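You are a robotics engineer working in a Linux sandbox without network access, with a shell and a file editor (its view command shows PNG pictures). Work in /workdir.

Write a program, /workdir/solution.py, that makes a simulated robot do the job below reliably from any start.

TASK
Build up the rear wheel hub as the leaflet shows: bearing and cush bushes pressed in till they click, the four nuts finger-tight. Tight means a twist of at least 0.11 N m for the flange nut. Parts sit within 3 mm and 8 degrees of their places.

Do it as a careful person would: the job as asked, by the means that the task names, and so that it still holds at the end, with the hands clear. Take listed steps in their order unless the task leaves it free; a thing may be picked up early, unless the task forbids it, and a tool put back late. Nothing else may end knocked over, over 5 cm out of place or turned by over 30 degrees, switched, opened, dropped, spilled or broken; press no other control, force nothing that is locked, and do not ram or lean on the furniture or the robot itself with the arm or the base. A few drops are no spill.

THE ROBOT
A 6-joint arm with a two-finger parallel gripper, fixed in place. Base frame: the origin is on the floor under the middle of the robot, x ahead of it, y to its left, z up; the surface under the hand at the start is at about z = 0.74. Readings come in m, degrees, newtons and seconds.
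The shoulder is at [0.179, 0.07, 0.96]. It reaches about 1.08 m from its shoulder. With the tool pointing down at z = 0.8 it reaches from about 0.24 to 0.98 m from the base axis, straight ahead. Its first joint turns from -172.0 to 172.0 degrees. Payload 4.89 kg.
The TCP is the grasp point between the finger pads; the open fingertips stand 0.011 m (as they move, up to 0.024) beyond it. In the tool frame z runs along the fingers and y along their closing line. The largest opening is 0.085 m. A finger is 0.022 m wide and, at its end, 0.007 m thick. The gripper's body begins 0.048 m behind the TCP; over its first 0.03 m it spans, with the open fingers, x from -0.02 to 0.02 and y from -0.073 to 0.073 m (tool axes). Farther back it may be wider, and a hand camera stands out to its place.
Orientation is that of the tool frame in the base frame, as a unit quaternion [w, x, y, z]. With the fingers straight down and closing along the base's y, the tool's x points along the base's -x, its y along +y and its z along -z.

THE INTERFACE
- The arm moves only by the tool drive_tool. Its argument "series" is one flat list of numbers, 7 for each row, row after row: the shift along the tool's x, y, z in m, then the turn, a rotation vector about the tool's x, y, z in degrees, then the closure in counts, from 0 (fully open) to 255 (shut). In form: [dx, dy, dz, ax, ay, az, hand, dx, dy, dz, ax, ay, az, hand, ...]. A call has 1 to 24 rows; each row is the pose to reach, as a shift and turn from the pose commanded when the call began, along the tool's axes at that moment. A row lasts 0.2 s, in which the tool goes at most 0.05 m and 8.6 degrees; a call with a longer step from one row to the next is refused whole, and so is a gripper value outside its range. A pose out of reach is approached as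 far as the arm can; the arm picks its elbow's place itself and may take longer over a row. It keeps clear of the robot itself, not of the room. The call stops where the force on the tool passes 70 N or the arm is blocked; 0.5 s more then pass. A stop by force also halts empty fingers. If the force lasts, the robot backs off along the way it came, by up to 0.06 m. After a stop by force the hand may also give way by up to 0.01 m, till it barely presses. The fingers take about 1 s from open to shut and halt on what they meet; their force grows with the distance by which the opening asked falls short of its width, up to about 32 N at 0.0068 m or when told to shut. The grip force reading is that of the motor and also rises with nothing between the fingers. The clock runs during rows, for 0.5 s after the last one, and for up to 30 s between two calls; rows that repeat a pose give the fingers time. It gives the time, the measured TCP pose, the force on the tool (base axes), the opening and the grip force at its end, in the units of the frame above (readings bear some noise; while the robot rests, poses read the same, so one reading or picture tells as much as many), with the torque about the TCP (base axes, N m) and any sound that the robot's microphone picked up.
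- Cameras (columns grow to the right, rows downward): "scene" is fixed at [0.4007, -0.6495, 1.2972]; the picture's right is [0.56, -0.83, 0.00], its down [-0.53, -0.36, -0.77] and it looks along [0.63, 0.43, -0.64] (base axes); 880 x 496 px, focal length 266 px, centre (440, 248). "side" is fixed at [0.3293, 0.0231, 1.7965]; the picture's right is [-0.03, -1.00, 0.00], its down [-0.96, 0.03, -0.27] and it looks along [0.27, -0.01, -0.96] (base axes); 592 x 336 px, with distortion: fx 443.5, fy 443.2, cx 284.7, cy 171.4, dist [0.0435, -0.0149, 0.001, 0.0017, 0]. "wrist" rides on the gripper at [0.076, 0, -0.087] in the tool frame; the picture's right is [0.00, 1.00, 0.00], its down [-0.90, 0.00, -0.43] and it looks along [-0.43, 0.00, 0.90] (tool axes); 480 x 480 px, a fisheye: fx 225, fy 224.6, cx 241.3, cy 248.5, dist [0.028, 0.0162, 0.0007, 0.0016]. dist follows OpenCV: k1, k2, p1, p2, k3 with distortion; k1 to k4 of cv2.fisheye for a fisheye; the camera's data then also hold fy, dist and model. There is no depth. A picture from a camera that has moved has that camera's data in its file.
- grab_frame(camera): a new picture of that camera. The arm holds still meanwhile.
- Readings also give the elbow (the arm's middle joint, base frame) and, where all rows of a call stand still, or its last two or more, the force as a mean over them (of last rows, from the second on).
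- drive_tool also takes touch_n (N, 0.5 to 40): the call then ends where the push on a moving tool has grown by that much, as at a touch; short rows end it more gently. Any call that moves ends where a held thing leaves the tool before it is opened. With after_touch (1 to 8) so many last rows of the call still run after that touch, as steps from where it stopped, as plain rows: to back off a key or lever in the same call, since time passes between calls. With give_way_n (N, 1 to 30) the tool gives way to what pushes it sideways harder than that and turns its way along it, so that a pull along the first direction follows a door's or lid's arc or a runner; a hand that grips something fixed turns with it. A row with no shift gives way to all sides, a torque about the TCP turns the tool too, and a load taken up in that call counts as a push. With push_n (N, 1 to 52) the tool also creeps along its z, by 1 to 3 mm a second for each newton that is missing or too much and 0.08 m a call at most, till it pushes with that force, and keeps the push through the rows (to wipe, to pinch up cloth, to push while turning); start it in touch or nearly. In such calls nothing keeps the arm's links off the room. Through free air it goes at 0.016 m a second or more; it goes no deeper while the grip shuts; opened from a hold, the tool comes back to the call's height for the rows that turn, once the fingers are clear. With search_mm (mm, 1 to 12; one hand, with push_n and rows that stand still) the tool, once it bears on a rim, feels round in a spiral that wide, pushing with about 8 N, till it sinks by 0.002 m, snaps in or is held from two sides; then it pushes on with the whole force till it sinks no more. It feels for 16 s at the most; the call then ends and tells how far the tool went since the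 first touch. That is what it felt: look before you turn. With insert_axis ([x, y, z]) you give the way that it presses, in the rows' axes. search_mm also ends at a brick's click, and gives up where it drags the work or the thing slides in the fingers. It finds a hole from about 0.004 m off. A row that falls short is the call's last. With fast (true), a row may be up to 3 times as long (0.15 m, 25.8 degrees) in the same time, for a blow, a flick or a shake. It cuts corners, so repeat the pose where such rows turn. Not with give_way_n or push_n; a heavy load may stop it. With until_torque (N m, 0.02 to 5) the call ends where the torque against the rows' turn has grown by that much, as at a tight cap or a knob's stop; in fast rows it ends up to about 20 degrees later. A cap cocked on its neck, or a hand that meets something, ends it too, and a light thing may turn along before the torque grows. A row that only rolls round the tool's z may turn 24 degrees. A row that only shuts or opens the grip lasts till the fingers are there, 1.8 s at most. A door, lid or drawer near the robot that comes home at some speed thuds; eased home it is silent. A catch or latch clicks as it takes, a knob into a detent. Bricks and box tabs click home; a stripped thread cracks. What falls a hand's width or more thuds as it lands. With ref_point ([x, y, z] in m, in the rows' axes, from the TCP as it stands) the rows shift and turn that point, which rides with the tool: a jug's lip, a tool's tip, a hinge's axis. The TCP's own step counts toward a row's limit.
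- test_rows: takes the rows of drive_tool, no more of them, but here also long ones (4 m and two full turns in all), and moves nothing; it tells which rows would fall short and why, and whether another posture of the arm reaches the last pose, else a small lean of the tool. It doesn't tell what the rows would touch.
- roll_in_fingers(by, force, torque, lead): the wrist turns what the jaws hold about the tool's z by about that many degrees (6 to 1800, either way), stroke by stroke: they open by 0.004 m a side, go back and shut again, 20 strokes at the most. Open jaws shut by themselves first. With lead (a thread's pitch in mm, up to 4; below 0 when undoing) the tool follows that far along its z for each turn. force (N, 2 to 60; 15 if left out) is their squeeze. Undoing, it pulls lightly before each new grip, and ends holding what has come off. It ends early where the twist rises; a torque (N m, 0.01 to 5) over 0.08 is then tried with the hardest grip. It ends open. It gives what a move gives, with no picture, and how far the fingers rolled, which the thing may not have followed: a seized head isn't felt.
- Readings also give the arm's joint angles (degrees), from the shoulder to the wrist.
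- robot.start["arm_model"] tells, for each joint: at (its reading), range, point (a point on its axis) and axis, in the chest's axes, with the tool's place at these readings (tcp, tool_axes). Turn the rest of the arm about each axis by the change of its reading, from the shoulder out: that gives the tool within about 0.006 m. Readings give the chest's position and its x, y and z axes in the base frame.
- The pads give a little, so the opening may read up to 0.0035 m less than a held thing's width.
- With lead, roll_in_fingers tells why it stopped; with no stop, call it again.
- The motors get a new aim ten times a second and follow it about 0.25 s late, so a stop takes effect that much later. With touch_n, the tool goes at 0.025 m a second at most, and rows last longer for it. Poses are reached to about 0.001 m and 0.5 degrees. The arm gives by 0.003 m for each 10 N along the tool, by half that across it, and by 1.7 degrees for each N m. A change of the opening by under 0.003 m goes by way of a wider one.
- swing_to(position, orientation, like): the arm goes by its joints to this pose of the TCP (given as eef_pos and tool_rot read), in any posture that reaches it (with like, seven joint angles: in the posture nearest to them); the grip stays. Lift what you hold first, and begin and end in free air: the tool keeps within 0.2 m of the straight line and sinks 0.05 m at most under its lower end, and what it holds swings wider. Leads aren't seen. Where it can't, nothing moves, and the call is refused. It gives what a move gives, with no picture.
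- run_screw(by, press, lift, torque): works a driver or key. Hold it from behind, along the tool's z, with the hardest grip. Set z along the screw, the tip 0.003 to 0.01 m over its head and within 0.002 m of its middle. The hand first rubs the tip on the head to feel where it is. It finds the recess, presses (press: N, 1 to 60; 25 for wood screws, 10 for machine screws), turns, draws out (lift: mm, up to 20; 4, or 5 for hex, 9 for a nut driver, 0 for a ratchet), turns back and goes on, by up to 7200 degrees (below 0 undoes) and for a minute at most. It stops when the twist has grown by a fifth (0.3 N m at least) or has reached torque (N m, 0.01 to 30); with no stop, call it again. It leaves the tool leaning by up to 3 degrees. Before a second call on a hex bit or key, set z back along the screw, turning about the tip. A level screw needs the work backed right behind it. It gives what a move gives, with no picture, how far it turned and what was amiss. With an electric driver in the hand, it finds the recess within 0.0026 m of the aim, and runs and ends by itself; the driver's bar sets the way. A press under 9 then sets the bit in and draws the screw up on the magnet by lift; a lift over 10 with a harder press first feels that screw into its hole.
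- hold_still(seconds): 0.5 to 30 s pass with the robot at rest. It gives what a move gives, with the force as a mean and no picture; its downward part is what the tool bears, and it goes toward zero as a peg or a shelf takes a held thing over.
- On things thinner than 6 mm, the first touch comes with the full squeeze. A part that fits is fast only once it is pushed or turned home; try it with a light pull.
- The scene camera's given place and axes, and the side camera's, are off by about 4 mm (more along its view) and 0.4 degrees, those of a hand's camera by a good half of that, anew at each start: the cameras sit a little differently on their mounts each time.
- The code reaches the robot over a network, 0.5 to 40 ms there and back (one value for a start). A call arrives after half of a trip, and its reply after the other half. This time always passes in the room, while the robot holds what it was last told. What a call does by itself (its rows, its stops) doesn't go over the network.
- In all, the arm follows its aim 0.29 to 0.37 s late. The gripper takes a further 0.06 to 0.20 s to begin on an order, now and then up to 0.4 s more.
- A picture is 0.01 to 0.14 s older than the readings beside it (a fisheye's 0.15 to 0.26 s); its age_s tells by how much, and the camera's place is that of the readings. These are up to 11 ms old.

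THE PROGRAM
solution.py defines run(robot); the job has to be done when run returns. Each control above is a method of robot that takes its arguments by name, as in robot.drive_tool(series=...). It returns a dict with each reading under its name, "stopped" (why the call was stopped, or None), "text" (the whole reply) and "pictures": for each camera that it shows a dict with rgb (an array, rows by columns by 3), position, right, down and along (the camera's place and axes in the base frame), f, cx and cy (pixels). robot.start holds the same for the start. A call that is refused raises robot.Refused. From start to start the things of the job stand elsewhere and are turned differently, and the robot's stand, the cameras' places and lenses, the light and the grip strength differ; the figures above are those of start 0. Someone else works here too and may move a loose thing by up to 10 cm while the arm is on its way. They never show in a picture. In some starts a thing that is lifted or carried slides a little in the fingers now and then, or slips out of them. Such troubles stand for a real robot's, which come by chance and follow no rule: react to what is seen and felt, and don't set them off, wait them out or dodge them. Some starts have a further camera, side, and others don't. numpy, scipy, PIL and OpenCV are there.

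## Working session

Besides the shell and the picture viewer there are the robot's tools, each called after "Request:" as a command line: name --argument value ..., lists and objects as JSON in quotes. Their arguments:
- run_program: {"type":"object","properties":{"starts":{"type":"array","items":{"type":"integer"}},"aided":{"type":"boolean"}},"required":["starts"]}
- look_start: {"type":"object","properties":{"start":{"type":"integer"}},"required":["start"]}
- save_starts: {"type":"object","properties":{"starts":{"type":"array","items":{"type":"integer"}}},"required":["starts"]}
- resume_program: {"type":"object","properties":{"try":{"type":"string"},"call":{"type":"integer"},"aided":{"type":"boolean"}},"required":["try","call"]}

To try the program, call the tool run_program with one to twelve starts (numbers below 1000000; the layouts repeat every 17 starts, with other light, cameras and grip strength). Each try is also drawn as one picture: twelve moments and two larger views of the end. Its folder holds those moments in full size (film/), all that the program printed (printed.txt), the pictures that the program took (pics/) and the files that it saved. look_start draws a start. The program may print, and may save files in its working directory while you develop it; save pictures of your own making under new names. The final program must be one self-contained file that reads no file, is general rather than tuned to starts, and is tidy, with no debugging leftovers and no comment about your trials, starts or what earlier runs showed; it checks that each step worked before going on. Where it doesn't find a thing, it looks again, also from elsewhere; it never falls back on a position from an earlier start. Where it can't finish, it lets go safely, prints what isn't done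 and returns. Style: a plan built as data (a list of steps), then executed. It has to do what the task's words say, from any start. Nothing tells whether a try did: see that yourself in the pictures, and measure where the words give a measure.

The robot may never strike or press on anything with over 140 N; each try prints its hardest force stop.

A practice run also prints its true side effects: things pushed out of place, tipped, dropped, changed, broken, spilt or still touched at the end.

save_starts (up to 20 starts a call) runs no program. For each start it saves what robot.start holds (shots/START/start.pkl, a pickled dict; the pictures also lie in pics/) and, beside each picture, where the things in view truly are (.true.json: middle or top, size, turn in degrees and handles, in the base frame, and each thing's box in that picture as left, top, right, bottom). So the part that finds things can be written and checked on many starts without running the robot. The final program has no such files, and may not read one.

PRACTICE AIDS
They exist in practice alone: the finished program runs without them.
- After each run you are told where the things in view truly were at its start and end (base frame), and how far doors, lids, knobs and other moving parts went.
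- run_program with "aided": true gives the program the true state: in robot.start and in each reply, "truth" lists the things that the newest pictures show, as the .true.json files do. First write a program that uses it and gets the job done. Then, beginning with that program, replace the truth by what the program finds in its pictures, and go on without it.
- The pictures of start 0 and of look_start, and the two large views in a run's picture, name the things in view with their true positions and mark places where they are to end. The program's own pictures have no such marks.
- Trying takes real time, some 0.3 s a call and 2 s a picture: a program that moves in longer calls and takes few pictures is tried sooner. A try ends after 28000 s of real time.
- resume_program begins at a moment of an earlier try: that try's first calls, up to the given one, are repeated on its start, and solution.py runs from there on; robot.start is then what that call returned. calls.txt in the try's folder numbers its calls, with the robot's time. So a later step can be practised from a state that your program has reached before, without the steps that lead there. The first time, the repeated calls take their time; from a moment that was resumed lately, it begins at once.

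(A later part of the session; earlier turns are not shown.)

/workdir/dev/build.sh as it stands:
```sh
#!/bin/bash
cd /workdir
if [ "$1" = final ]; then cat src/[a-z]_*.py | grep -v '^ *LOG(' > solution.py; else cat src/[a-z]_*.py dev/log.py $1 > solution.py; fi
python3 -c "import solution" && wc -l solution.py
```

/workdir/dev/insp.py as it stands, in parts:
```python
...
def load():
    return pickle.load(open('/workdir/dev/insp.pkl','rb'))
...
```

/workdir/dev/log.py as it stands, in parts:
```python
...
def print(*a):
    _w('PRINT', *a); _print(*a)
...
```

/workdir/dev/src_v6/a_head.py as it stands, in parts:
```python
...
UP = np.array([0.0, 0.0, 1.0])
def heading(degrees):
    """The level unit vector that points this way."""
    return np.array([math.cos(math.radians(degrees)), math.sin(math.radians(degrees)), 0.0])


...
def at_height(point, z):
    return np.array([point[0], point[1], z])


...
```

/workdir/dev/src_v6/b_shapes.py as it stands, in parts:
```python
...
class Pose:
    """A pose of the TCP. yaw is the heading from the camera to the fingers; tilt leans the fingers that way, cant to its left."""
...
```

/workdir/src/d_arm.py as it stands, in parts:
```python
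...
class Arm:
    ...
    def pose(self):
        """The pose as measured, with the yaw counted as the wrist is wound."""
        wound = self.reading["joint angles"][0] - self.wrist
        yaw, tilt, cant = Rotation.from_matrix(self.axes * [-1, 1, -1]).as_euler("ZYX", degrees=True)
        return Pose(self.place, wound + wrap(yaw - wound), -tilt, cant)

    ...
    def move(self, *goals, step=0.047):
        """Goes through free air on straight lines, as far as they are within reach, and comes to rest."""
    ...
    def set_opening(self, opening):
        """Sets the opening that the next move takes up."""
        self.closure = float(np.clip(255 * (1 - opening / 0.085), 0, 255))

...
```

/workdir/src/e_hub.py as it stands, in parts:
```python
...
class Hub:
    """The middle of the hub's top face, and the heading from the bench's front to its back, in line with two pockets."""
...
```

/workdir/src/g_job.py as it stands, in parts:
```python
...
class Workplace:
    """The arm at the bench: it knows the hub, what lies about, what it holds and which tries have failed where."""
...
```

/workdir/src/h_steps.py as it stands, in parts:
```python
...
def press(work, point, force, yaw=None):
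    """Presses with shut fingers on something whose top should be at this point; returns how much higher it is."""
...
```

```bash
cd /workdir; cat runs/04[6-9]*/log.txt runs/05*/log.txt | grep "heard" | sed 's/ at .*//' | sort | uniq -c; sed -n 111,120p runs/051_start112/log.txt | cut -c1-170;  sed -n 178,186p runs/051_start112/log.txt | cut -c1-170; sed -n 222,254p runs/051_start112/log.txt | cut -c1-170
```

```text
     63       heard pop
      9       heard pop, pop
      2       heard pop, pop, pop
      1       heard pop, pop, pop, pop
      1       heard pop, pop, snap
     43       heard pop, snap
      1       heard pop, snap, pop
      2       heard pop, snap, snap
    260       heard snap
      2       heard snap, pop
      3       heard snap, pop, pop
      7       heard snap, snap
      1       heard snap, snap, snap
     49       heard thud
      1       heard thud, thud, thud
      2 PRINT Not sure: a cush bush was heard to let go, and not to click again.
  979 #484 inspect 1 sprocket -> sprocket 1.0 yaw/tilt -45 0 0 at [ 0.6619 -0.4962] turn 44.82 0 | true bright drive sprocket [-0.1, -0.2] -135.0 0
  986 #488 took sprocket opening 0.0524 foot [-0.2, -46.7, 16.5] 0.0 off [-0.3, 0.0, 0.2] yaw/tilt -45.18 0
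  991 #491 slide 0.0001 true [0.5, 0.7, 0.0] tilt 1
  991 #491 inhand opening 0.0524 true-thought [0.5, 0.7, 0.0] turn 0.18 tilt 1
  994 #493 lowered sprocket reached 23.27 off [-0.0, 0.3] F [0.1, -1.2, -4.8]
      heard pop at 995.6
 1005 #499 top 4 N excess 0.1 clicks 4
      heard snap at 1011.9
 1013 #503 top 4 N excess 0.0 clicks 5
 1035 #515 inspect 2 flange nut -> flange nut 1.0 yaw/tilt -79 0 0 at [ 0.5704 -0.714 ] turn 0.0 0 | true flange nut [0.4, -1.0] 29.0 0
 1313 #659 inspect 2 flange nut -> flange nut 0.96 yaw/tilt -99 45 0 at [ 0.8018 -0.6557] turn 0.0 0 | true flange nut [-0.2, -0.7] 100.0 0
 1319 #663 took flange nut opening 0.0149 foot [7.1, 0.0, 23.9] 38.0 off [-0.6, -0.4, 0.4] yaw/tilt -91.28 38
 1342 #672 inspect 2 flange nut -> flange nut 1.0 yaw/tilt -53 0 0 at [ 0.3174 -0.4851] turn 0.0 0 | true flange nut [0.4, -0.1] 135.0 0
 1348 #676 took flange nut opening 0.015 foot [-0.3, 0.0, 23.7] 0.0 off [-0.3, 0.0, 0.0] yaw/tilt -52.8 0
 1352 #679 slide 0.0002 true [0.9, 0.2, -0.2] tilt 0
 1352 #679 inhand opening 0.015 true-thought [0.9, 0.2, -0.2] turn 0.0 tilt 0
      heard pop at 1355.7
 1356 #681 lowered flange nut 3 reached 23.7 off [-0.4, 0.2] F [-0.7, 1.1, -2.2]
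       centre [-0.5  0.   0.3]
       sprocket 0.2
 1611 #808 survey hub [ 0.4528 -0.6225  0.828 ] -44.96  nut llar ring ring llar_
 1632 #812 inspect 2 flange nut -> flange nut 1.0 yaw/tilt -133 0 0 at [ 0.3157 -0.4855] turn 0.0 0 | true flange nut [-0.3, -0.5] 33.0 0
 1637 #816 took flange nut opening 0.0145 foot [0.4, -0.0, 23.6] 0.0 off [-0.2, -0.3, -0.1] yaw/tilt -132.97 0
 1643 #819 slide -0.0006 true [0.3, 0.2, -0.0] tilt 1
 1643 #819 inhand opening 0.0145 true-thought [0.3, 0.2, -0.0] turn 0.0 tilt 1
      heard pop at 1646.9
 1647 #821 lowered flange nut 4 reached 23.5 off [0.2, -0.9] F [0.0, -3.3, -2.9]
      heard pop at 1649.1
       centre [0.3 0.3 0.2]
       spun 1825.3 [0.4, 0.9, 0.1] [0.01, 0.03, 0.05] 0.0132
       centre [ 0.1  0.1 -0.1]
      heard snap at 1670.2
       spun 1525.5 [0.7, -0.2, 0.1] [0.02, -0.02, 0.04] 0.0133
       centre [ 0.6  0.4 -0.2]
       centre [-0.5  0.2 -0.2]
       spun 1225.4 [-0.7, 0.4, 0.5] [0.01, -0.05, 0.01] 0.0132
       centre [-0.2  0.4 -0.3]
       spun 925.5 [-0.2, 0.0, 0.6] [0.01, 0.01, 0.03] 0.0131
       centre [-0.1 -0.4 -0.1]
       spun 625.9 [0.1, -0.2, 0.5] [0.0, 0.01, 0.04] 0.0131
       centre [-0.2 -0.1  0.3]
       spun 325.9 [-0.6, 0.5, 0.0] [0.0, 0.01, 0.01] 0.0132
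       centre [-0.3 -0.3  0.1]
       spun 26.2 [-1.2, -0.2, 0.3] [0.0, -0.01, 0.04] 0.0134
       centre [-0.5 -0.2  0.1]
       twist 15.0 [-1.4, -0.1, 0.2] 0.04 0.0127 
       twist 14.3 [-2.5, 0.5, 0.4] 0.03 0.0127 
       twist 15.0 [0.4, -0.1, -0.1] 0.01 0.0127 
       twist 14.9 [-0.2, 0.1, -0.2] 0.11 0.0127 
       twist 8.1 [-0.5, 0.3, -0.1] 0.19 0.0132 STOP
 1756 #874 top 10 N excess 0.2 clicks 3
      heard snap at 1766.7
```

```bash
cd /workdir; python3 - <<'E'
import glob,re,collections
C=collections.Counter()
for f in sorted(glob.glob('runs/048*/log.txt')+glob.glob('runs/051*/log.txt')):
    L=open(f).read().splitlines()
    seq=[]
    for i,l in enumerate(L):
        m=re.search('heard (.*) at',l)
        if m and ('pop' in m[1] or 'snap' in m[1]):
            nxt=next(x for x in L[i+1:] if 'heard' not in x); prv=next(x for x in L[i-1::-1] if 'heard' not in x)
            tag=lambda x: re.sub(r'^\s*(\d+ #\d+)?\s*','',x).split()[0]
            if 'pop' in m[1]: C[(tag(prv),tag(nxt))]+=1
            seq.append((''.join('P' if w=='pop' else 's' for w in re.findall('pop|snap',m[1])),tag(nxt)[:2]))
    print(f[5:17],' '.join(a+':'+b for a,b in seq[5:]),'|',L[-1].split('clicks')[-1][:3])
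print(C)
E
```

```text
048_start111 P:lo s:tw P:tw s:tw |  5 
048_start112  |    
048_start113 P:lo Ps:sp s:to |  5 
048_start114 P:to s:to P:lo Ps:sp sP:sp s:lo PP:tw sPP:tw Pss:in ss:lo P:sp Ps:tw s:to |  5 
048_start115 P:to s:to P:sp Ps:tw s:lo PPP:tw s:in s:lo Ps:sp Ps:sp s:sp |  5 
048_start116 P:lo PP:sp s:ce Ps:sp ss:ce |  5 
048_start117 P:lo s:sp P:tw P:tw s:tw s:lo PP:tw s:tw s:tw |  5 
048_start118 PP:tw s:tw s:lo |  5 
048_start119  |  5 
048_start120 P:tw s:tw |  5 
048_start121  |  5 
048_start122 P:sp Ps:sp s:to |  5 
051_start112 P:to s:to P:lo P:lo P:ce s:sp s:to |  4 
051_start124 P:FO PP:tw s:in s:lo Ps:tw sPP:sp s:to s:to |  5 
051_start128 P:lo Ps:sp s:lo P:lo Ps:sp P:sp s:sp s:to |  5 
051_start130 P:FO sP:to s:to |  5 
051_start131 P:to s:to |  5 
051_start132 P:lo Ps:sp Ps:sp Ps:sp s:lo P:lo Ps:sp Ps:sp s:to |  5 
051_start133 PPP:lo sss:lo |  5 
051_start134 P:FO s:to P:sp P:sp s:sp Ps:tw P:sp s:sp P:sp s:sp Ps:sp Ps:sp Ps:sp Ps:sp P:sp s:sp P:tw P:tw s:to s:to Ps:to s:to |  5 
051_start135 P:sp s:tw P:sp Ps:sp Ps:sp Ps:sp Ps:sp PPs:sp Ps:sp ss:sp PP:tw s:tw sPP:tw P:tw P:tw ss:in ss:lo |  5 
051_start136 P:lo Ps:sp Ps:lo Ps:sp Ps:tw s:to |  5 
051_start138 P:lo s:sp |  5 
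051_start139 P:tw s:lo PP:lo s:sp s:to |  5 
Counter({('centre', 'spun'): 39, ('twist', 'twist'): 21, ('inhand', 'lowered'): 14, ('lowered', 'top'): 5, ('took', 'FORCED'): 3, ('lowered', 'lowered'): 2, ('twist', 'inspect'): 1, ('lowered', 'centre'): 1, ('centre', 'twist'): 1, ('top', 'top'): 1})
```

```bash
cd /workdir; cat runs/0[3-5]*/log.txt | grep -o "clicks [0-9]*" | sort | uniq -c; grep -l "Not sure" runs/*/log.txt; grep -rn "heard" dev/*.py | grep -v "log.py" | head; sed -n 184,216p runs/051_start112/log.txt | cut -c1-150; python3 - <<'E'
import pickle
s=pickle.load(open('/workdir/shots/112/start.pkl','rb')); print(s.keys())
E
```

```text
     92 clicks 0
     72 clicks 1
     72 clicks 2
     83 clicks 3
    216 clicks 4
    786 clicks 5
     20 clicks 6
runs/051_start112/log.txt
dev/base.py:25:        if self.last.get('heard'): print('   HEARD', self.last['heard'])
dev/base2.py:25:        if self.last.get('heard'): print('   HEARD', self.last['heard'])
dev/sum.py:6:    print('==',n,'layout',n%17,'pops',sum(l.count('pop') for l in L if 'heard' in l),'twists',*tw,'|',L[-1][:150])
      heard pop at 1355.7
 1356 #681 lowered flange nut 3 reached 23.7 off [-0.4, 0.2] F [-0.7, 1.1, -2.2]
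       centre [-0.5  0.   0.3]
       spun 1858.0 [-0.1, 0.1, 0.2] [0.0, 0.03, 0.05] 0.0144
       centre [-0.2  0.  -0. ]
       spun 1587.8 [-0.5, -0.2, -0.3] [0.01, -0.01, 0.02] 0.0132
       centre [ 0.2 -0.4  0.3]
       spun 1287.3 [-0.3, -0.5, 0.7] [-0.03, 0.01, 0.0] 0.0131
       centre [0.2 0.3 0.5]
       spun 987.7 [0.4, 0.5, -0.7] [-0.03, 0.0, -0.01] 0.0131
       centre [-0.1 -0.1 -0.4]
       spun 687.7 [0.7, -0.1, 0.6] [-0.01, -0.02, 0.03] 0.0132
       centre [-0.1  0.   0.3]
       spun 387.9 [-1.2, -0.5, 0.6] [-0.02, 0.01, 0.03] 0.0134
       centre [-0.2  0.3 -0.1]
       spun 87.9 [-0.2, 0.4, -0.7] [0.05, 0.0, 0.0] 0.0133
       centre [ 0.3  0.3 -0.2]
       spun 0.2 [0.9, -0.7, 0.2] [-0.01, 0.01, 0.03] 0.0133
       centre [0.3 0.1 0.5]
       twist 14.8 [-0.4, -0.3, -0.8] 0.02 0.0131 
       twist 14.9 [-0.9, 0.0, 0.1] 0.01 0.0131 
       twist 15.2 [-0.3, 3.5, -0.4] 0.01 0.0131 
       twist 14.4 [0.2, 0.5, -0.7] 0.18 0.0131 
       twist 3.1 [0.3, -0.3, -0.2] 0.14 0.0131 
       twist 5.6 [0.7, -0.4, 0.1] 0.28 0.0131 STOP
 1486 #747 inspect 2 flange nut -> flange nut 1.0 yaw/tilt -50 0 0 at [ 0.7448 -0.5851] turn 0.0 0 | true flange nut [-0.2, -0.1] -107.0 0
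 1492 #751 took flange nut opening 0.0148 foot [-0.2, -0.0, 23.7] 0.0 off [-0.0, 0.2, 0.0] yaw/tilt -50.15 0
      heard thud at 1496.0
      FORCED
      DROP flange nut offsets [41.5, 13.7] height 188.5
PRINT flange nut 4: the arm was stopped: forced drop
 1500 #756 trouble clicks 4 [('tube', [0.453, -0.622, 0.793], 180)]
PRINT While freeing the hand: the flange nut has slipped out of the fingers
dict_keys(['stopped', 'text', 'clock', 'eef_pos', 'tool_rot', 'contact_force', 'torque', 'opening', 'grasp_force', 'joint angles', 'elbow', 'chest position', 'chest axes', 'pictures', 'arm_model'])
```

```bash
cd /workdir; for f in $(grep -l "clicks 6" runs/0[3-5]*/log.txt); do echo $f; grep -n "heard\|clicks 6\|PRINT\|DROP" $f | cut -c1-110 | grep -B6 -m1 "clicks 6"; done
```

```text
runs/030_start75/log.txt
runs/032_start75/log.txt
```

```bash
cd /workdir; cat dev/x_res.py dev/res.py; sed -n 860,875p runs/051_start112/calls.txt; tail -5 runs/051_start112/calls.txt; grep -n "^9[67][0-9] " runs/051_start112/calls.txt; head -3 runs/051_start112/log.txt
```

```text
_init = Workplace.__init__
def _resumed(self, robot):
    robot.start.setdefault('arm_model', {'point': [[0.06, 0, 0]]})
    _init(self, robot)
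    self.arm.mount = np.array([0.00025000388103097886, -0.0016085529096876827, 0.0007971711712571674, 5.806818093663028e-05, 0.0031529733812305527, -0.004278608562790079])
    self.arm.clicks = self.catches = max(0, min(13 - 1, 5))
    self.tiers += [step.tier for step in _PLAN[:13] if getattr(step, 'tier', ())]
Workplace.__init__ = _resumed
find_hub = lambda *a: None
measure_hub = lambda *a: Hub(np.array([0.45294534501525413, -0.5510994889177495, 0.8280666691169264]), -44.92019119725466)
_PLAN = PLAN
PLAN = PLAN[13:14]
"""res.py TRY FIRST_STEP [LAST] -> dev/x_res.py: a run() that goes on from that step of the plan."""
import sys; sys.path.insert(0,'/workdir/dev')
from shots import shots
s=shots(sys.argv[1])[0]; i=int(sys.argv[2]); j=int(sys.argv[3]) if len(sys.argv)>3 else 99
open('/workdir/dev/x_res.py','w').write(f'''
_init = Workplace.__init__
def _resumed(self, robot):
    robot.start.setdefault('arm_model', {{'point': [[0.06, 0, 0]]}})
    _init(self, robot)
    self.arm.mount = np.array({s['mount'].tolist()})
    self.arm.clicks = self.catches = max(0, min({i} - 1, 5))
    self.tiers += [step.tier for step in _PLAN[:{i}] if getattr(step, 'tier', ())]
Workplace.__init__ = _resumed
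find_hub = lambda *a: None
measure_hub = lambda *a: Hub(np.array({s['top'].tolist()}), {s['turn']})
_PLAN = PLAN
PLAN = PLAN[{i}:{j}]
''')
860 1736.4 s swing_to
861 1737.7 s drive_tool
862 1739.2 s drive_tool
863 1740.1 s drive_tool
864 1741.0 s drive_tool
865 1741.8 s drive_tool
866 1742.7 s drive_tool
867 1743.6 s drive_tool
868 1744.9 s drive_tool
869 1746.0 s drive_tool
870 1748.2 s drive_tool
871 1749.3 s drive_tool
872 1750.2 s drive_tool
873 1755.2 s drive_tool
874 1756.3 s drive_tool
875 1759.8 s drive_tool
1128 2312.9 s drive_tool
1129 2318.4 s drive_tool
1130 2319.5 s drive_tool
1131 2321.8 s drive_tool
1132 2321.8 s grab_frame
960:960 1960.5 s drive_tool
961:961 1961.6 s drive_tool
962:962 1962.5 s drive_tool
963:963 1968.0 s drive_tool
964:964 1969.0 s drive_tool
965:965 1972.5 s drive_tool
966:966 1973.6 s drive_tool
967:967 1974.5 s drive_tool
968:968 1980.0 s drive_tool
969:969 1981.1 s drive_tool
970:970 1984.5 s drive_tool
971:971 1984.6 s grab_frame
972:972 1987.5 s drive_tool
973:973 1987.5 s grab_frame
974:974 1990.4 s drive_tool
975:975 1990.5 s grab_frame
976:976 1993.3 s drive_tool
977:977 1993.4 s grab_frame
978:978 1999.2 s drive_tool
979:979 1999.2 s grab_frame
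    0 #0 begin
       sprocket 0.97
   70 #47 survey hub [ 0.4528 -0.6225  0.828 ] -44.96 rier cket bush bush llar ring bush tube ring ring  nut  nut bush  nut  nut  nut  nut
```

```bash
cd /workdir; cat > dev/x6.py <<'E'

def run(robot):
    robot.start.setdefault('arm_model', {'point': [[0.06, 0, 0]]})
    work = Workplace(robot); arm = work.arm
    r = robot.grab_frame(camera='wrist')
    print(list(r.keys()), r['text'][:400])
    if robot.start['clock'] < 100: return
    work.hub = hub = Hub(np.array([0.4528, -0.6225, 0.828]), -44.96)
    print('resumed at', arm.place, robot.start['clock'], [(t['name'], t['centre'], t['tilt']) for t in r.get('truth', [])])
    for radius, force in ((0.033, 12), (0.065, 8), (0.065, 16), (0.065, 28), (0.033, 45)):
        for way in (180, 270, 0, 90):
            point, yaw = hub.top + radius * heading(hub.turn + way) + 0.016 * UP, hub.turn + 90 * (way % 180 == 0)
            arm.set_opening(0)
            arm.move(Pose(at_height(arm.place, point[2] + 0.06), arm.pose.yaw), Pose(point + 0.06 * UP, yaw))
            e = press(work, point, force, yaw)
            print(radius, force, way, round(e * 1000, 1), arm.clicks)
E
dev/build.sh dev/x6.py
```

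```text
1750 solution.py
```

Request:
resume_program --try "051_start112" --call 969 --aided true

```text
start 112: the program crashed; ended at 2157 s after 85 calls; force stops 0; side effects: none; picture: runs/052_start112/film.png
truly, at the start (base frame, m): distance tube middle [0.519, -0.534, 0.762], turned 45.0 degrees; sprocket carrier middle [0.358, -0.861, 0.761], turned -120.0 degrees; bright drive sprocket middle [0.662, -0.496, 0.757], turned -135.0 degrees; axle collar middle [0.108, -0.867, 0.75], turned -174.0 degrees; wheel bearing middle [0.241, -0.736, 0.746], turned 20.0 degrees; cush bush middle [0.469, -0.787, 0.752], turned -83.0 degrees; cush bush middle [0.253, -0.65, 0.752], turned 136.0 degrees; cush bush middle [0.4, -0.503, 0.752], turned -43.0 degrees; cush bush middle [0.335, -0.701, 0.752], turned -165.0 degrees; flange nut middle [0.596, -0.668, 0.746], turned -128.0 degrees; flange nut middle [0.57, -0.713, 0.746], turned 29.0 degrees; flange nut middle [0.745, -0.585, 0.746], turned -107.0 degrees; flange nut middle [0.802, -0.655, 0.746], turned 100.0 degrees; red-ringed bright gear middle [0.011, -0.923, 0.748], turned -135.0 degrees; yellow-ringed dark gear middle [-0.046, -0.979, 0.748], turned -135.0 degrees; blue-ringed dark gear middle [0.074, -0.986, 0.748], turned -135.0 degrees
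truly, at the end (base frame, m): distance tube middle [0.431, -0.639, 0.837], turned -55.0 degrees; sprocket carrier middle [0.184, -0.794, 0.761], turned 176.0 degrees; bright drive sprocket middle [0.662, -0.5, 0.757], turned -134.0 degrees; axle collar middle [0.108, -0.867, 0.75], turned -174.0 degrees; wheel bearing middle [0.455, -0.6, 0.834], turned -61.0 degrees; cush bush middle [0.427, -0.617, 0.84], turned 50.0 degrees; cush bush middle [0.274, -0.701, 0.752], turned 158.0 degrees; cush bush middle [0.462, -0.471, 0.752], turned -10.0 degrees; cush bush middle [0.426, -0.596, 0.818], turned 132.0 degrees; flange nut middle [0.172, -0.613, 0.748], turned -8.0 degrees; flange nut middle [0.495, -0.623, 0.834], turned 49.0 degrees; flange nut middle [0.594, -0.654, 0.748], turned -6.0 degrees; flange nut middle [0.476, -0.485, 0.749], turned -130.0 degrees; sprocket board middle [0.662, -0.496, 0.747], turned -135.0 degrees; hub leaflet middle [0.633, -0.843, 0.873], turned -136.0 degrees
bush', [0.462, -0.471, 0.752], 0), ('cush bush', [0.426, -0.596, 0.818], 0), ('flange nut', [0.172, -0.613, 0.748], 97), ('flange nut', [0.495, -0.623, 0.834], 0), ('flange nut', [0.594, -0.654, 0.748], 97), ('flange nut', [0.476, -0.485, 0.749], 145), ('sprocket board', [0.662, -0.496, 0.747], 0), ('hub leaflet', [0.633, -0.843, 0.873], 0)]
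0.033 12 180 7.8 0
0.033 12 270 1.3 0
0.033 12 0 -12.3 0
0.033 12 90 -4.1 0
0.065 8 180 -11.8 0
0.065 8 270 -12.0 0
0.065 8 0 -12.1 0
0.065 8 90 -12.1 0
0.065 16 180 -12.0 0
0.065 16 270 -11.4 0
0.065 16 0 -11.9 0
0.065 16 90 -12.2 0
0.065 28 180 -11.6 0
0.065 28 270 -12.2 0
0.065 28 0 -11.3 0
0.065 28 90 -11.9 0
Traceback (most recent call last):
  File "solution.py", line 441, in call
    self.reading = getattr(self.robot, control)(**arguments)
                   ~~~~~~~~~~~~~~~~~~~~~~~~~~~~^^^^^^^^^^^^^
Refused: 45 is not a number from 0.5 to 40

The above exception was the direct cause of the following exception:

Traceback (most recent call last):
  File "solution.py", line 1749, in run
    e = press(work, point, force, yaw)
  File "solution.py", line 1494, in press
    arm.feel(pose.place - arm.place - 0.012 * UP, force, 0.002)
    ~~~~~~~~^^^^^^^^^^^^^^^^^^^^^^^^^^^^^^^^^^^^^^^^^^^^^^^^^^^
  File "solution.py", line 532, in feel
    return bool(self.drive([(*(shift @ self.axes) * (row + 1) / count, 0, 0, 0) for row in range(count)], touch_n=force))
                ~~~~~~~~~~^^^^^^^^^^^^^^^^^^^^^^^^^^^^^^^^^^^^^^^^^^^^^^^^^^^^^^^^^^^^^^^^^^^^^^^^^^^^^^^^^^^^^^^^^^^^^^
  File "solution.py", line 483, in drive
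    return self.call("drive_tool", series=[float(number) for step in steps for number in (*step, self.closure)], **options)
           ~~~~~~~~~^^^^^^^^^^^^^^^^^^^^^^^^^^^^^^^^^^^^^^^^^^^^^^^^^^^^^^^^^^^^^^^^^^^^^^^^^^^^^^^^^^^^^^^^^^^^^^^^^^^^^^^
  File "solution.py", line 1667, in _logged
    r = _call(self, control, **k)
  File "solution.py", line 443, in call
    raise Trouble(f"{control} was refused: {refusal}") from refusal
<run_path>.Trouble: drive_tool was refused: 45 is not a number from 0.5 to 40
```

```bash
cd /workdir; head -c 900 runs/052_start112/printed.txt; echo; for n in 114 119 121 120 113 111 122 115; do echo $n $(grep -c "DROP\|slid in" runs/048_start$n/log.txt) $(tail -1 runs/048_start$n/log.txt | cut -c1-40); done
```

```text
['stopped', 'text', 'taken', 'truth', 'pictures'] taken
resumed at [ 0.4761 -0.6013  0.91  ] 1959.6 [('distance tube', [0.431, -0.639, 0.837], 90), ('sprocket carrier', [0.184, -0.794, 0.761], 0), ('bright drive sprocket', [0.662, -0.5, 0.757], 0), ('axle collar', [0.108, -0.867, 0.75], 0), ('wheel bearing', [0.455, -0.6, 0.834], 0), ('cush bush', [0.427, -0.617, 0.84], 180), ('cush bush', [0.274, -0.701, 0.752], 180), ('cush bush', [0.462, -0.471, 0.752], 0), ('cush bush', [0.426, -0.596, 0.818], 0), ('flange nut', [0.172, -0.613, 0.748], 97), ('flange nut', [0.495, -0.623, 0.834], 0), ('flange nut', [0.594, -0.654, 0.748], 97), ('flange nut', [0.476, -0.485, 0.749], 145), ('sprocket board', [0.662, -0.496, 0.747], 0), ('hub leaflet', [0.633, -0.843, 0.873], 0)]
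0.033 12 180 7.8 0
0.033 12 270 1.3 0
0.033 12 0 -12.3 0
0.033 12 90 -4.1 0
0.065 8 180 -11.8 0
0.065 8 270 -12.0 0
0.065 8 0 
114 0 1186 #636 end clicks 5 []
119 2 1291 #699 end clicks 5 []
121 1 1190 #626 end clicks 5 []
120 0 1260 #648 end clicks 5 []
113 0 1362 #707 end clicks 5 []
111 1 1234 #684 end clicks 5 []
122 1 1192 #668 end clicks 5 []
115 0 1269 #651 end clicks 5 []
```

```bash
cd /workdir; grep -n "survey\|took\|heard\|top\|STOP\|lowered flange" runs/048_start114/log.txt | tail -50 | cut -c1-140; sed -n 420,440p runs/048_start114/calls.txt | tr '\n' ';'
```

```text
26:  225 #130 top 12 N excess 0.0 clicks 2
29:  255 #147 took cush bush opening 0.0219 foot [0.2, -0.0, 23.3] 0.0 off [-0.6, 0.3, -0.7] yaw/tilt 67.58 0
33:      heard snap at 272.6
34:  274 #158 top 12 N excess 0.2 clicks 3
37:  303 #175 took cush bush opening 0.0213 foot [-0.7, 0.0, 24.3] 0.0 off [0.8, -0.5, 0.3] yaw/tilt 65.73 0
41:      heard snap at 320.9
42:  322 #186 top 12 N excess 0.1 clicks 4
45:  351 #203 took cush bush opening 0.0217 foot [-0.2, 0.0, 24.1] 0.0 off [0.1, -0.2, 0.1] yaw/tilt 60.55 0
49:      heard snap at 368.9
50:  370 #214 top 12 N excess 0.1 clicks 5
53:  403 #231 took flange nut opening 0.0131 foot [-0.6, -0.0, 23.4] 0.0 off [-0.7, -0.0, -0.3] yaw/tilt 37.88 0
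56:  449 #251 took sprocket carrier opening 0.0437 foot [0.7, 0.0, 31.5] 0.0 off [1.1, -0.7, 0.3] yaw/tilt -1.0 0
60:  468 #262 top 4 N excess 0.0 clicks 5
63:  493 #277 took sprocket opening 0.0527 foot [0.4, -46.7, 17.3] 0.0 off [-0.7, 0.3, 0.7] yaw/tilt 70.12 0
67:      heard pop at 502.4
68:  511 #288 top 4 N excess 0.1 clicks 4
69:      heard snap at 518.0
70:  519 #292 top 4 N excess -0.1 clicks 5
73:  548 #309 took flange nut opening 0.0133 foot [0.3, 0.0, 24.6] 0.0 off [-0.0, -0.0, 0.9] yaw/tilt 64.2 0
76:  557 #314 lowered flange nut 1 reached 24.9 off [0.3, 0.0] F [0.4, -0.1, -0.1]
77:      heard pop at 558.5
78:  558 #315 lowered flange nut 1 reached 23.3 off [0.1, 0.4] F [-0.5, 0.4, -1.8]
90:      heard pop, snap at 613.8
91:      heard snap, pop at 619.1
103:       twist 13.3 [-0.5, 1.0, 0.6] 0.22 0.0129 STOP
106:  688 #382 took flange nut opening 0.0132 foot [0.3, 0.0, 24.2] 0.0 off [-0.1, -0.3, 0.5] yaw/tilt -23.83 0
109:      heard snap at 696.4
110:  696 #387 lowered flange nut 2 reached 23.3 off [-0.1, -0.2] F [-0.5, 0.2, 0.2]
134:      heard pop, pop at 798.8
136:      heard snap, pop, pop at 799.6
137:       twist 2.8 [0.7, 0.8, 0.4] 0.19 0.0126 STOP
138:      heard pop, snap, snap at 800.7
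141:  832 #456 took flange nut opening 0.0149 foot [-0.1, -0.0, 23.3] 0.0 off [-0.3, 0.0, -0.4] yaw/tilt 66.65 0
144:  840 #461 lowered flange nut 3 reached 24.8 off [0.7, -0.0] F [0.6, -0.5, 0.0]
145:  841 #462 lowered flange nut 3 reached 24.9 off [0.7, -0.2] F [0.3, 0.4, -0.5]
146:      heard snap, snap at 843.1
147:  843 #463 lowered flange nut 3 reached 23.4 off [-0.3, -0.3] F [0.0, 0.5, 0.4]
167:       twist 8.0 [-0.7, 0.3, 0.9] 0.23 0.0127 STOP
171:  983 #532 took flange nut opening 0.0148 foot [0.6, 0.0, 23.2] 0.0 off [0.1, -0.3, -0.5] yaw/tilt -30.93 0
174:  992 #537 lowered flange nut 4 reached 23.4 off [0.2, -0.2] F [-0.9, -0.2, 0.0]
184:      heard pop at 1042.0
198:      heard pop, snap at 1092.5
199:       twist 13.3 [0.6, -0.5, 1.0] 0.25 0.0127 STOP
200: 1104 #592 top 10 N excess 0.0 clicks 4
201:      heard snap at 1114.7
202: 1116 #597 top 10 N excess -0.1 clicks 5
203: 1127 #602 top 10 N excess -0.1 clicks 5
204: 1138 #607 top 10 N excess 0.0 clicks 5
207: 1166 #624 took axle collar opening 0.0198 foot [0.3, -0.0, 24.9] 0.0 off [0.0, 0.1, -0.2] yaw/tilt -28.94 0
211: 1184 #635 top 4 N excess 0.0 clicks 5
420 774.2 s swing_to;421 775.1 s swing_to;422 775.9 s swing_to;423 778.5 s drive_tool;424 783.7 s drive_tool;425 785.9 s drive_tool;426 789.1 s drive_tool;427 790.0 s swing_to;428 791.4 s drive_tool;429 792.8 s drive_tool;430 793.7 s drive_tool;431 794.5 s drive_tool;432 795.4 s drive_tool;433 796.2 s drive_tool;434 797.1 s drive_tool;435 797.9 s drive_tool;436 798.8 s drive_tool;437 799.6 s drive_tool;438 800.7 s drive_tool;439 801.7 s drive_tool;440 806.2 s drive_tool;
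```

```bash
cd /workdir; ls; wc -l src/*; cat dev/build.sh; cat dev/x6.py; cat dev/log.py
```

```text
dev
pics
runs
shots
show_start.py
solution.py
src
start0
v
   43 src/a_head.py
  171 src/b_shapes.py
  199 src/c_view.py
  134 src/d_arm.py
  100 src/e_hub.py
  244 src/f_bench.py
   68 src/f_stray.py
  413 src/g_job.py
  278 src/h_steps.py
 1650 total
#!/bin/bash
cd /workdir
if [ "$1" = final ]; then cat src/[a-z]_*.py | grep -v '^ *LOG(' > solution.py; else cat src/[a-z]_*.py dev/log.py $1 > solution.py; fi
python3 -c "import solution" && wc -l solution.py

def run(robot):
    robot.start.setdefault('arm_model', {'point': [[0.06, 0, 0]]})
    work = Workplace(robot); arm = work.arm
    r = robot.grab_frame(camera='wrist')
    print(list(r.keys()), r['text'][:400])
    if robot.start['clock'] < 100: return
    work.hub = hub = Hub(np.array([0.4528, -0.6225, 0.828]), -44.96)
    print('resumed at', arm.place, robot.start['clock'], [(t['name'], t['centre'], t['tilt']) for t in r.get('truth', [])])
    for radius, force in ((0.033, 12), (0.065, 8), (0.065, 16), (0.065, 28), (0.033, 45)):
        for way in (180, 270, 0, 90):
            point, yaw = hub.top + radius * heading(hub.turn + way) + 0.016 * UP, hub.turn + 90 * (way % 180 == 0)
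            arm.set_opening(0)
            arm.move(Pose(at_height(arm.place, point[2] + 0.06), arm.pose.yaw), Pose(point + 0.06 * UP, yaw))
            e = press(work, point, force, yaw)
            print(radius, force, way, round(e * 1000, 1), arm.clicks)


# ---- development log
import pickle, sys, traceback
np.set_printoptions(precision=4, suppress=True, linewidth=200)
_NAMES = {'distance tube': TUBE, 'wheel bearing': BEARING, 'cush bush': BUSH, 'flange nut': NUT, 'axle collar': COLLAR, 'sprocket carrier': CARRIER, 'bright drive sprocket': SPROCKET}
_S = dict(log=None, shots=[], truth=[], n=0)
_print = print
def _w(*a):
    if _S['log'] is None: _S['log'] = open('log.txt', 'w')
    _print(*[round(float(x), 4 if abs(x) < 0.1 else 2) if isinstance(x, (float, np.floating)) else x for x in a], file=_S['log'], flush=True)
def print(*a):
    _w('PRINT', *a); _print(*a)
def _mm(v): return (np.asarray(v) * 1000).round(1).tolist()
_call = Arm.call
def _logged(self, control, **k):
    r = _call(self, control, **k)
    _S['n'] += 1
    if self.reading.get('heard'): _w('      heard', self.reading['heard'], 'at', self.reading['clock'])
    if r and 'left the tool' in r and _S.get('work'): _drop(_S['work'])
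    if r and 'as much as was ask' not in r: _w('      stop:', r[:90], 'at', self.reading['clock'], _mm(self.place))
    return r
Arm.call = _logged
def _look(self):
    r = self.robot.grab_frame(camera='wrist')
    _S['n'] += 1
    _S['truth'] = r.get('truth', [])
    _S['pic'] = r['pictures']['wrist']
    return View(r['pictures']['wrist'], self.pose, self.opening, self.mount)
Arm.look = _look
def _true(p, kind=None):
    T = [t for t in _S['truth'] if t['name'] in _NAMES and (kind is None or _NAMES[t['name']] is kind)]
    return min(T, key=lambda t: math.dist(t['centre'], p), default=None)
def _keep(tag, work, **k):
    a = work.arm
    _S['shots'].append(dict(tag=tag, pic=_S['pic'], place=a.place, axes=a.axes, yaw=a.pose.yaw, tilt=a.pose.tilt, cant=a.pose.cant, opening=a.opening, mount=a.mount, top=work.hub.top, turn=work.hub.turn, truth=_S['truth'], clock=a.reading['clock'], **k))
    with open('shots.pkl', 'ab') as f: pickle.dump(_S['shots'].pop(), f)
def _drop(work):
    _w('      DROP', work.held and work.held.kind.name, 'offsets', _mm(work.hub.offsets(work.arm.place)), 'height', _mm(work.arm.place[2] - work.hub.table))
def LOG(tag, work, *a):
    if tag == 'newcomer':
        p, sup, hub = a; T = _true(p.middle)
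        return _w('      ', tag, p.kind.name, _mm(hub.offsets(p.middle)), _mm(p.middle[2] - hub.table), 'lean', round(p.lean), 'support', sup, *(['| true', T['name'], _mm(p.middle - T['centre']), T['tilt']] if T and sup > 0.3 else []))
    if work is None: return _w('      ', tag, *a)
    _S['work'] = work
    arm = work.arm; t = '%5.0f #%d %s' % (arm.reading['clock'], _S['n'], tag)
    if tag == 'survey':
        _w(t, 'hub', work.hub.top, work.hub.turn, ' '.join(p.kind.name[-4:] + '_' * (p.lean == 90) for p in work.bench.parts))
    elif tag == 'view':
        _keep(tag, work, height=a[0], columns=list(work.hub.columns))
    elif tag == 'rescue':
        _w(t, 'yaw/tilt/cant', a[0].angles.round(), 'opening', a[1], 'short', _mm(arm.place - a[0].place))
    elif tag == 'inspect':
        part, found, support, n = a
        T = _true((found or part).spot)
        _keep(tag, work, kind=part.kind.name, foot=part.spot, lean=part.lean, pturn=part.turn, n=n)
        _w(t, n, part.kind.name, '->', found and found.kind.name, support, 'yaw/tilt', round(arm.pose.yaw), round(arm.pose.tilt), round(arm.pose.cant), 'at', (found or part).spot[:2], 'turn', found and found.turn, found and found.lean,
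           *(['| true', T['name'], _mm((found or part).spot[:2] - T['centre'][:2]), T['yaw'], T['tilt']] if T else []))
    elif tag == 'took':
        _w(t, work.held.kind.name, 'opening', arm.opening, 'foot', _mm(work.held.middle), work.held.tilt, 'off', _mm(arm.place - a[0].place), 'yaw/tilt', a[0].yaw, a[0].tilt)
    elif tag == 'inhand':
        h = work.held
        foot = h.part_at(arm.pose).spot
        _keep(tag, work, kind=h.kind.name, foot=foot, pturn=arm.pose.yaw + h.turn, hfoot=h.middle)
        T = _true(foot, h.kind)
        _w(t, 'opening', arm.opening, *(['true-thought', _mm((np.array(T['centre']) - foot - (T['size'][2] / 2 if T['tilt'] < 45 else 0) * UP) @ arm.axes), 'turn', wrap(T['yaw'] - arm.pose.yaw - h.turn, 90) * h.kind.square, 'tilt', T['tilt']] if T else []))
    elif tag == 'lowered':
        h = work.held
        _w(t, a[0].name, 'reached', a[1] * 1000, 'off', _mm(h.part_at(arm.pose).spot - a[0].point(work.hub, a[1]))[:2], 'F', arm.reading['contact_force'])
    elif tag in ('bore', 'slide'):
        h = work.held; T = _true(h.part_at(arm.pose).middle, h.kind)
        _keep(tag, work, kind=h.kind.name, middle=h.middle.copy(), value=a[0])
        _w(t, a[0], *(['true', _mm((np.array(T['centre']) - h.part_at(arm.pose).middle) @ arm.axes), 'tilt', T['tilt']] if T else []))
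    elif tag == 'top':
        _w(t, a[0], 'N excess', a[1] * 1000, 'clicks', arm.clicks)
    elif tag == 'stroke':
        r = arm.reading
        _w(t, round(a[1]), _mm(arm.place - a[0].point(work.hub, 0)), 'lean', _mm(arm.axes[:2, 2]), 'F', r['contact_force'], 'T', r['torque'], 'op', r['opening'], 'STOP' if a[2] else '')
    elif tag in ('trouble', 'end') and work.hub:
        if tag == 'trouble' and isinstance(sys.exc_info()[1], (ValueError, cv2.error)): _w('PRINT', traceback.format_exc())
        arm.look(); _keep(tag, work)
        _w(t, 'clicks', arm.clicks, [(x['name'][-4:], x['centre'], x['tilt']) for x in _S['truth'] if x['name'] in _NAMES and (x['tilt'] > 2 or tag == 'end' and apart(x['centre'], work.hub.top) > 0.06)])
    else:
        _w(t, *a)
```

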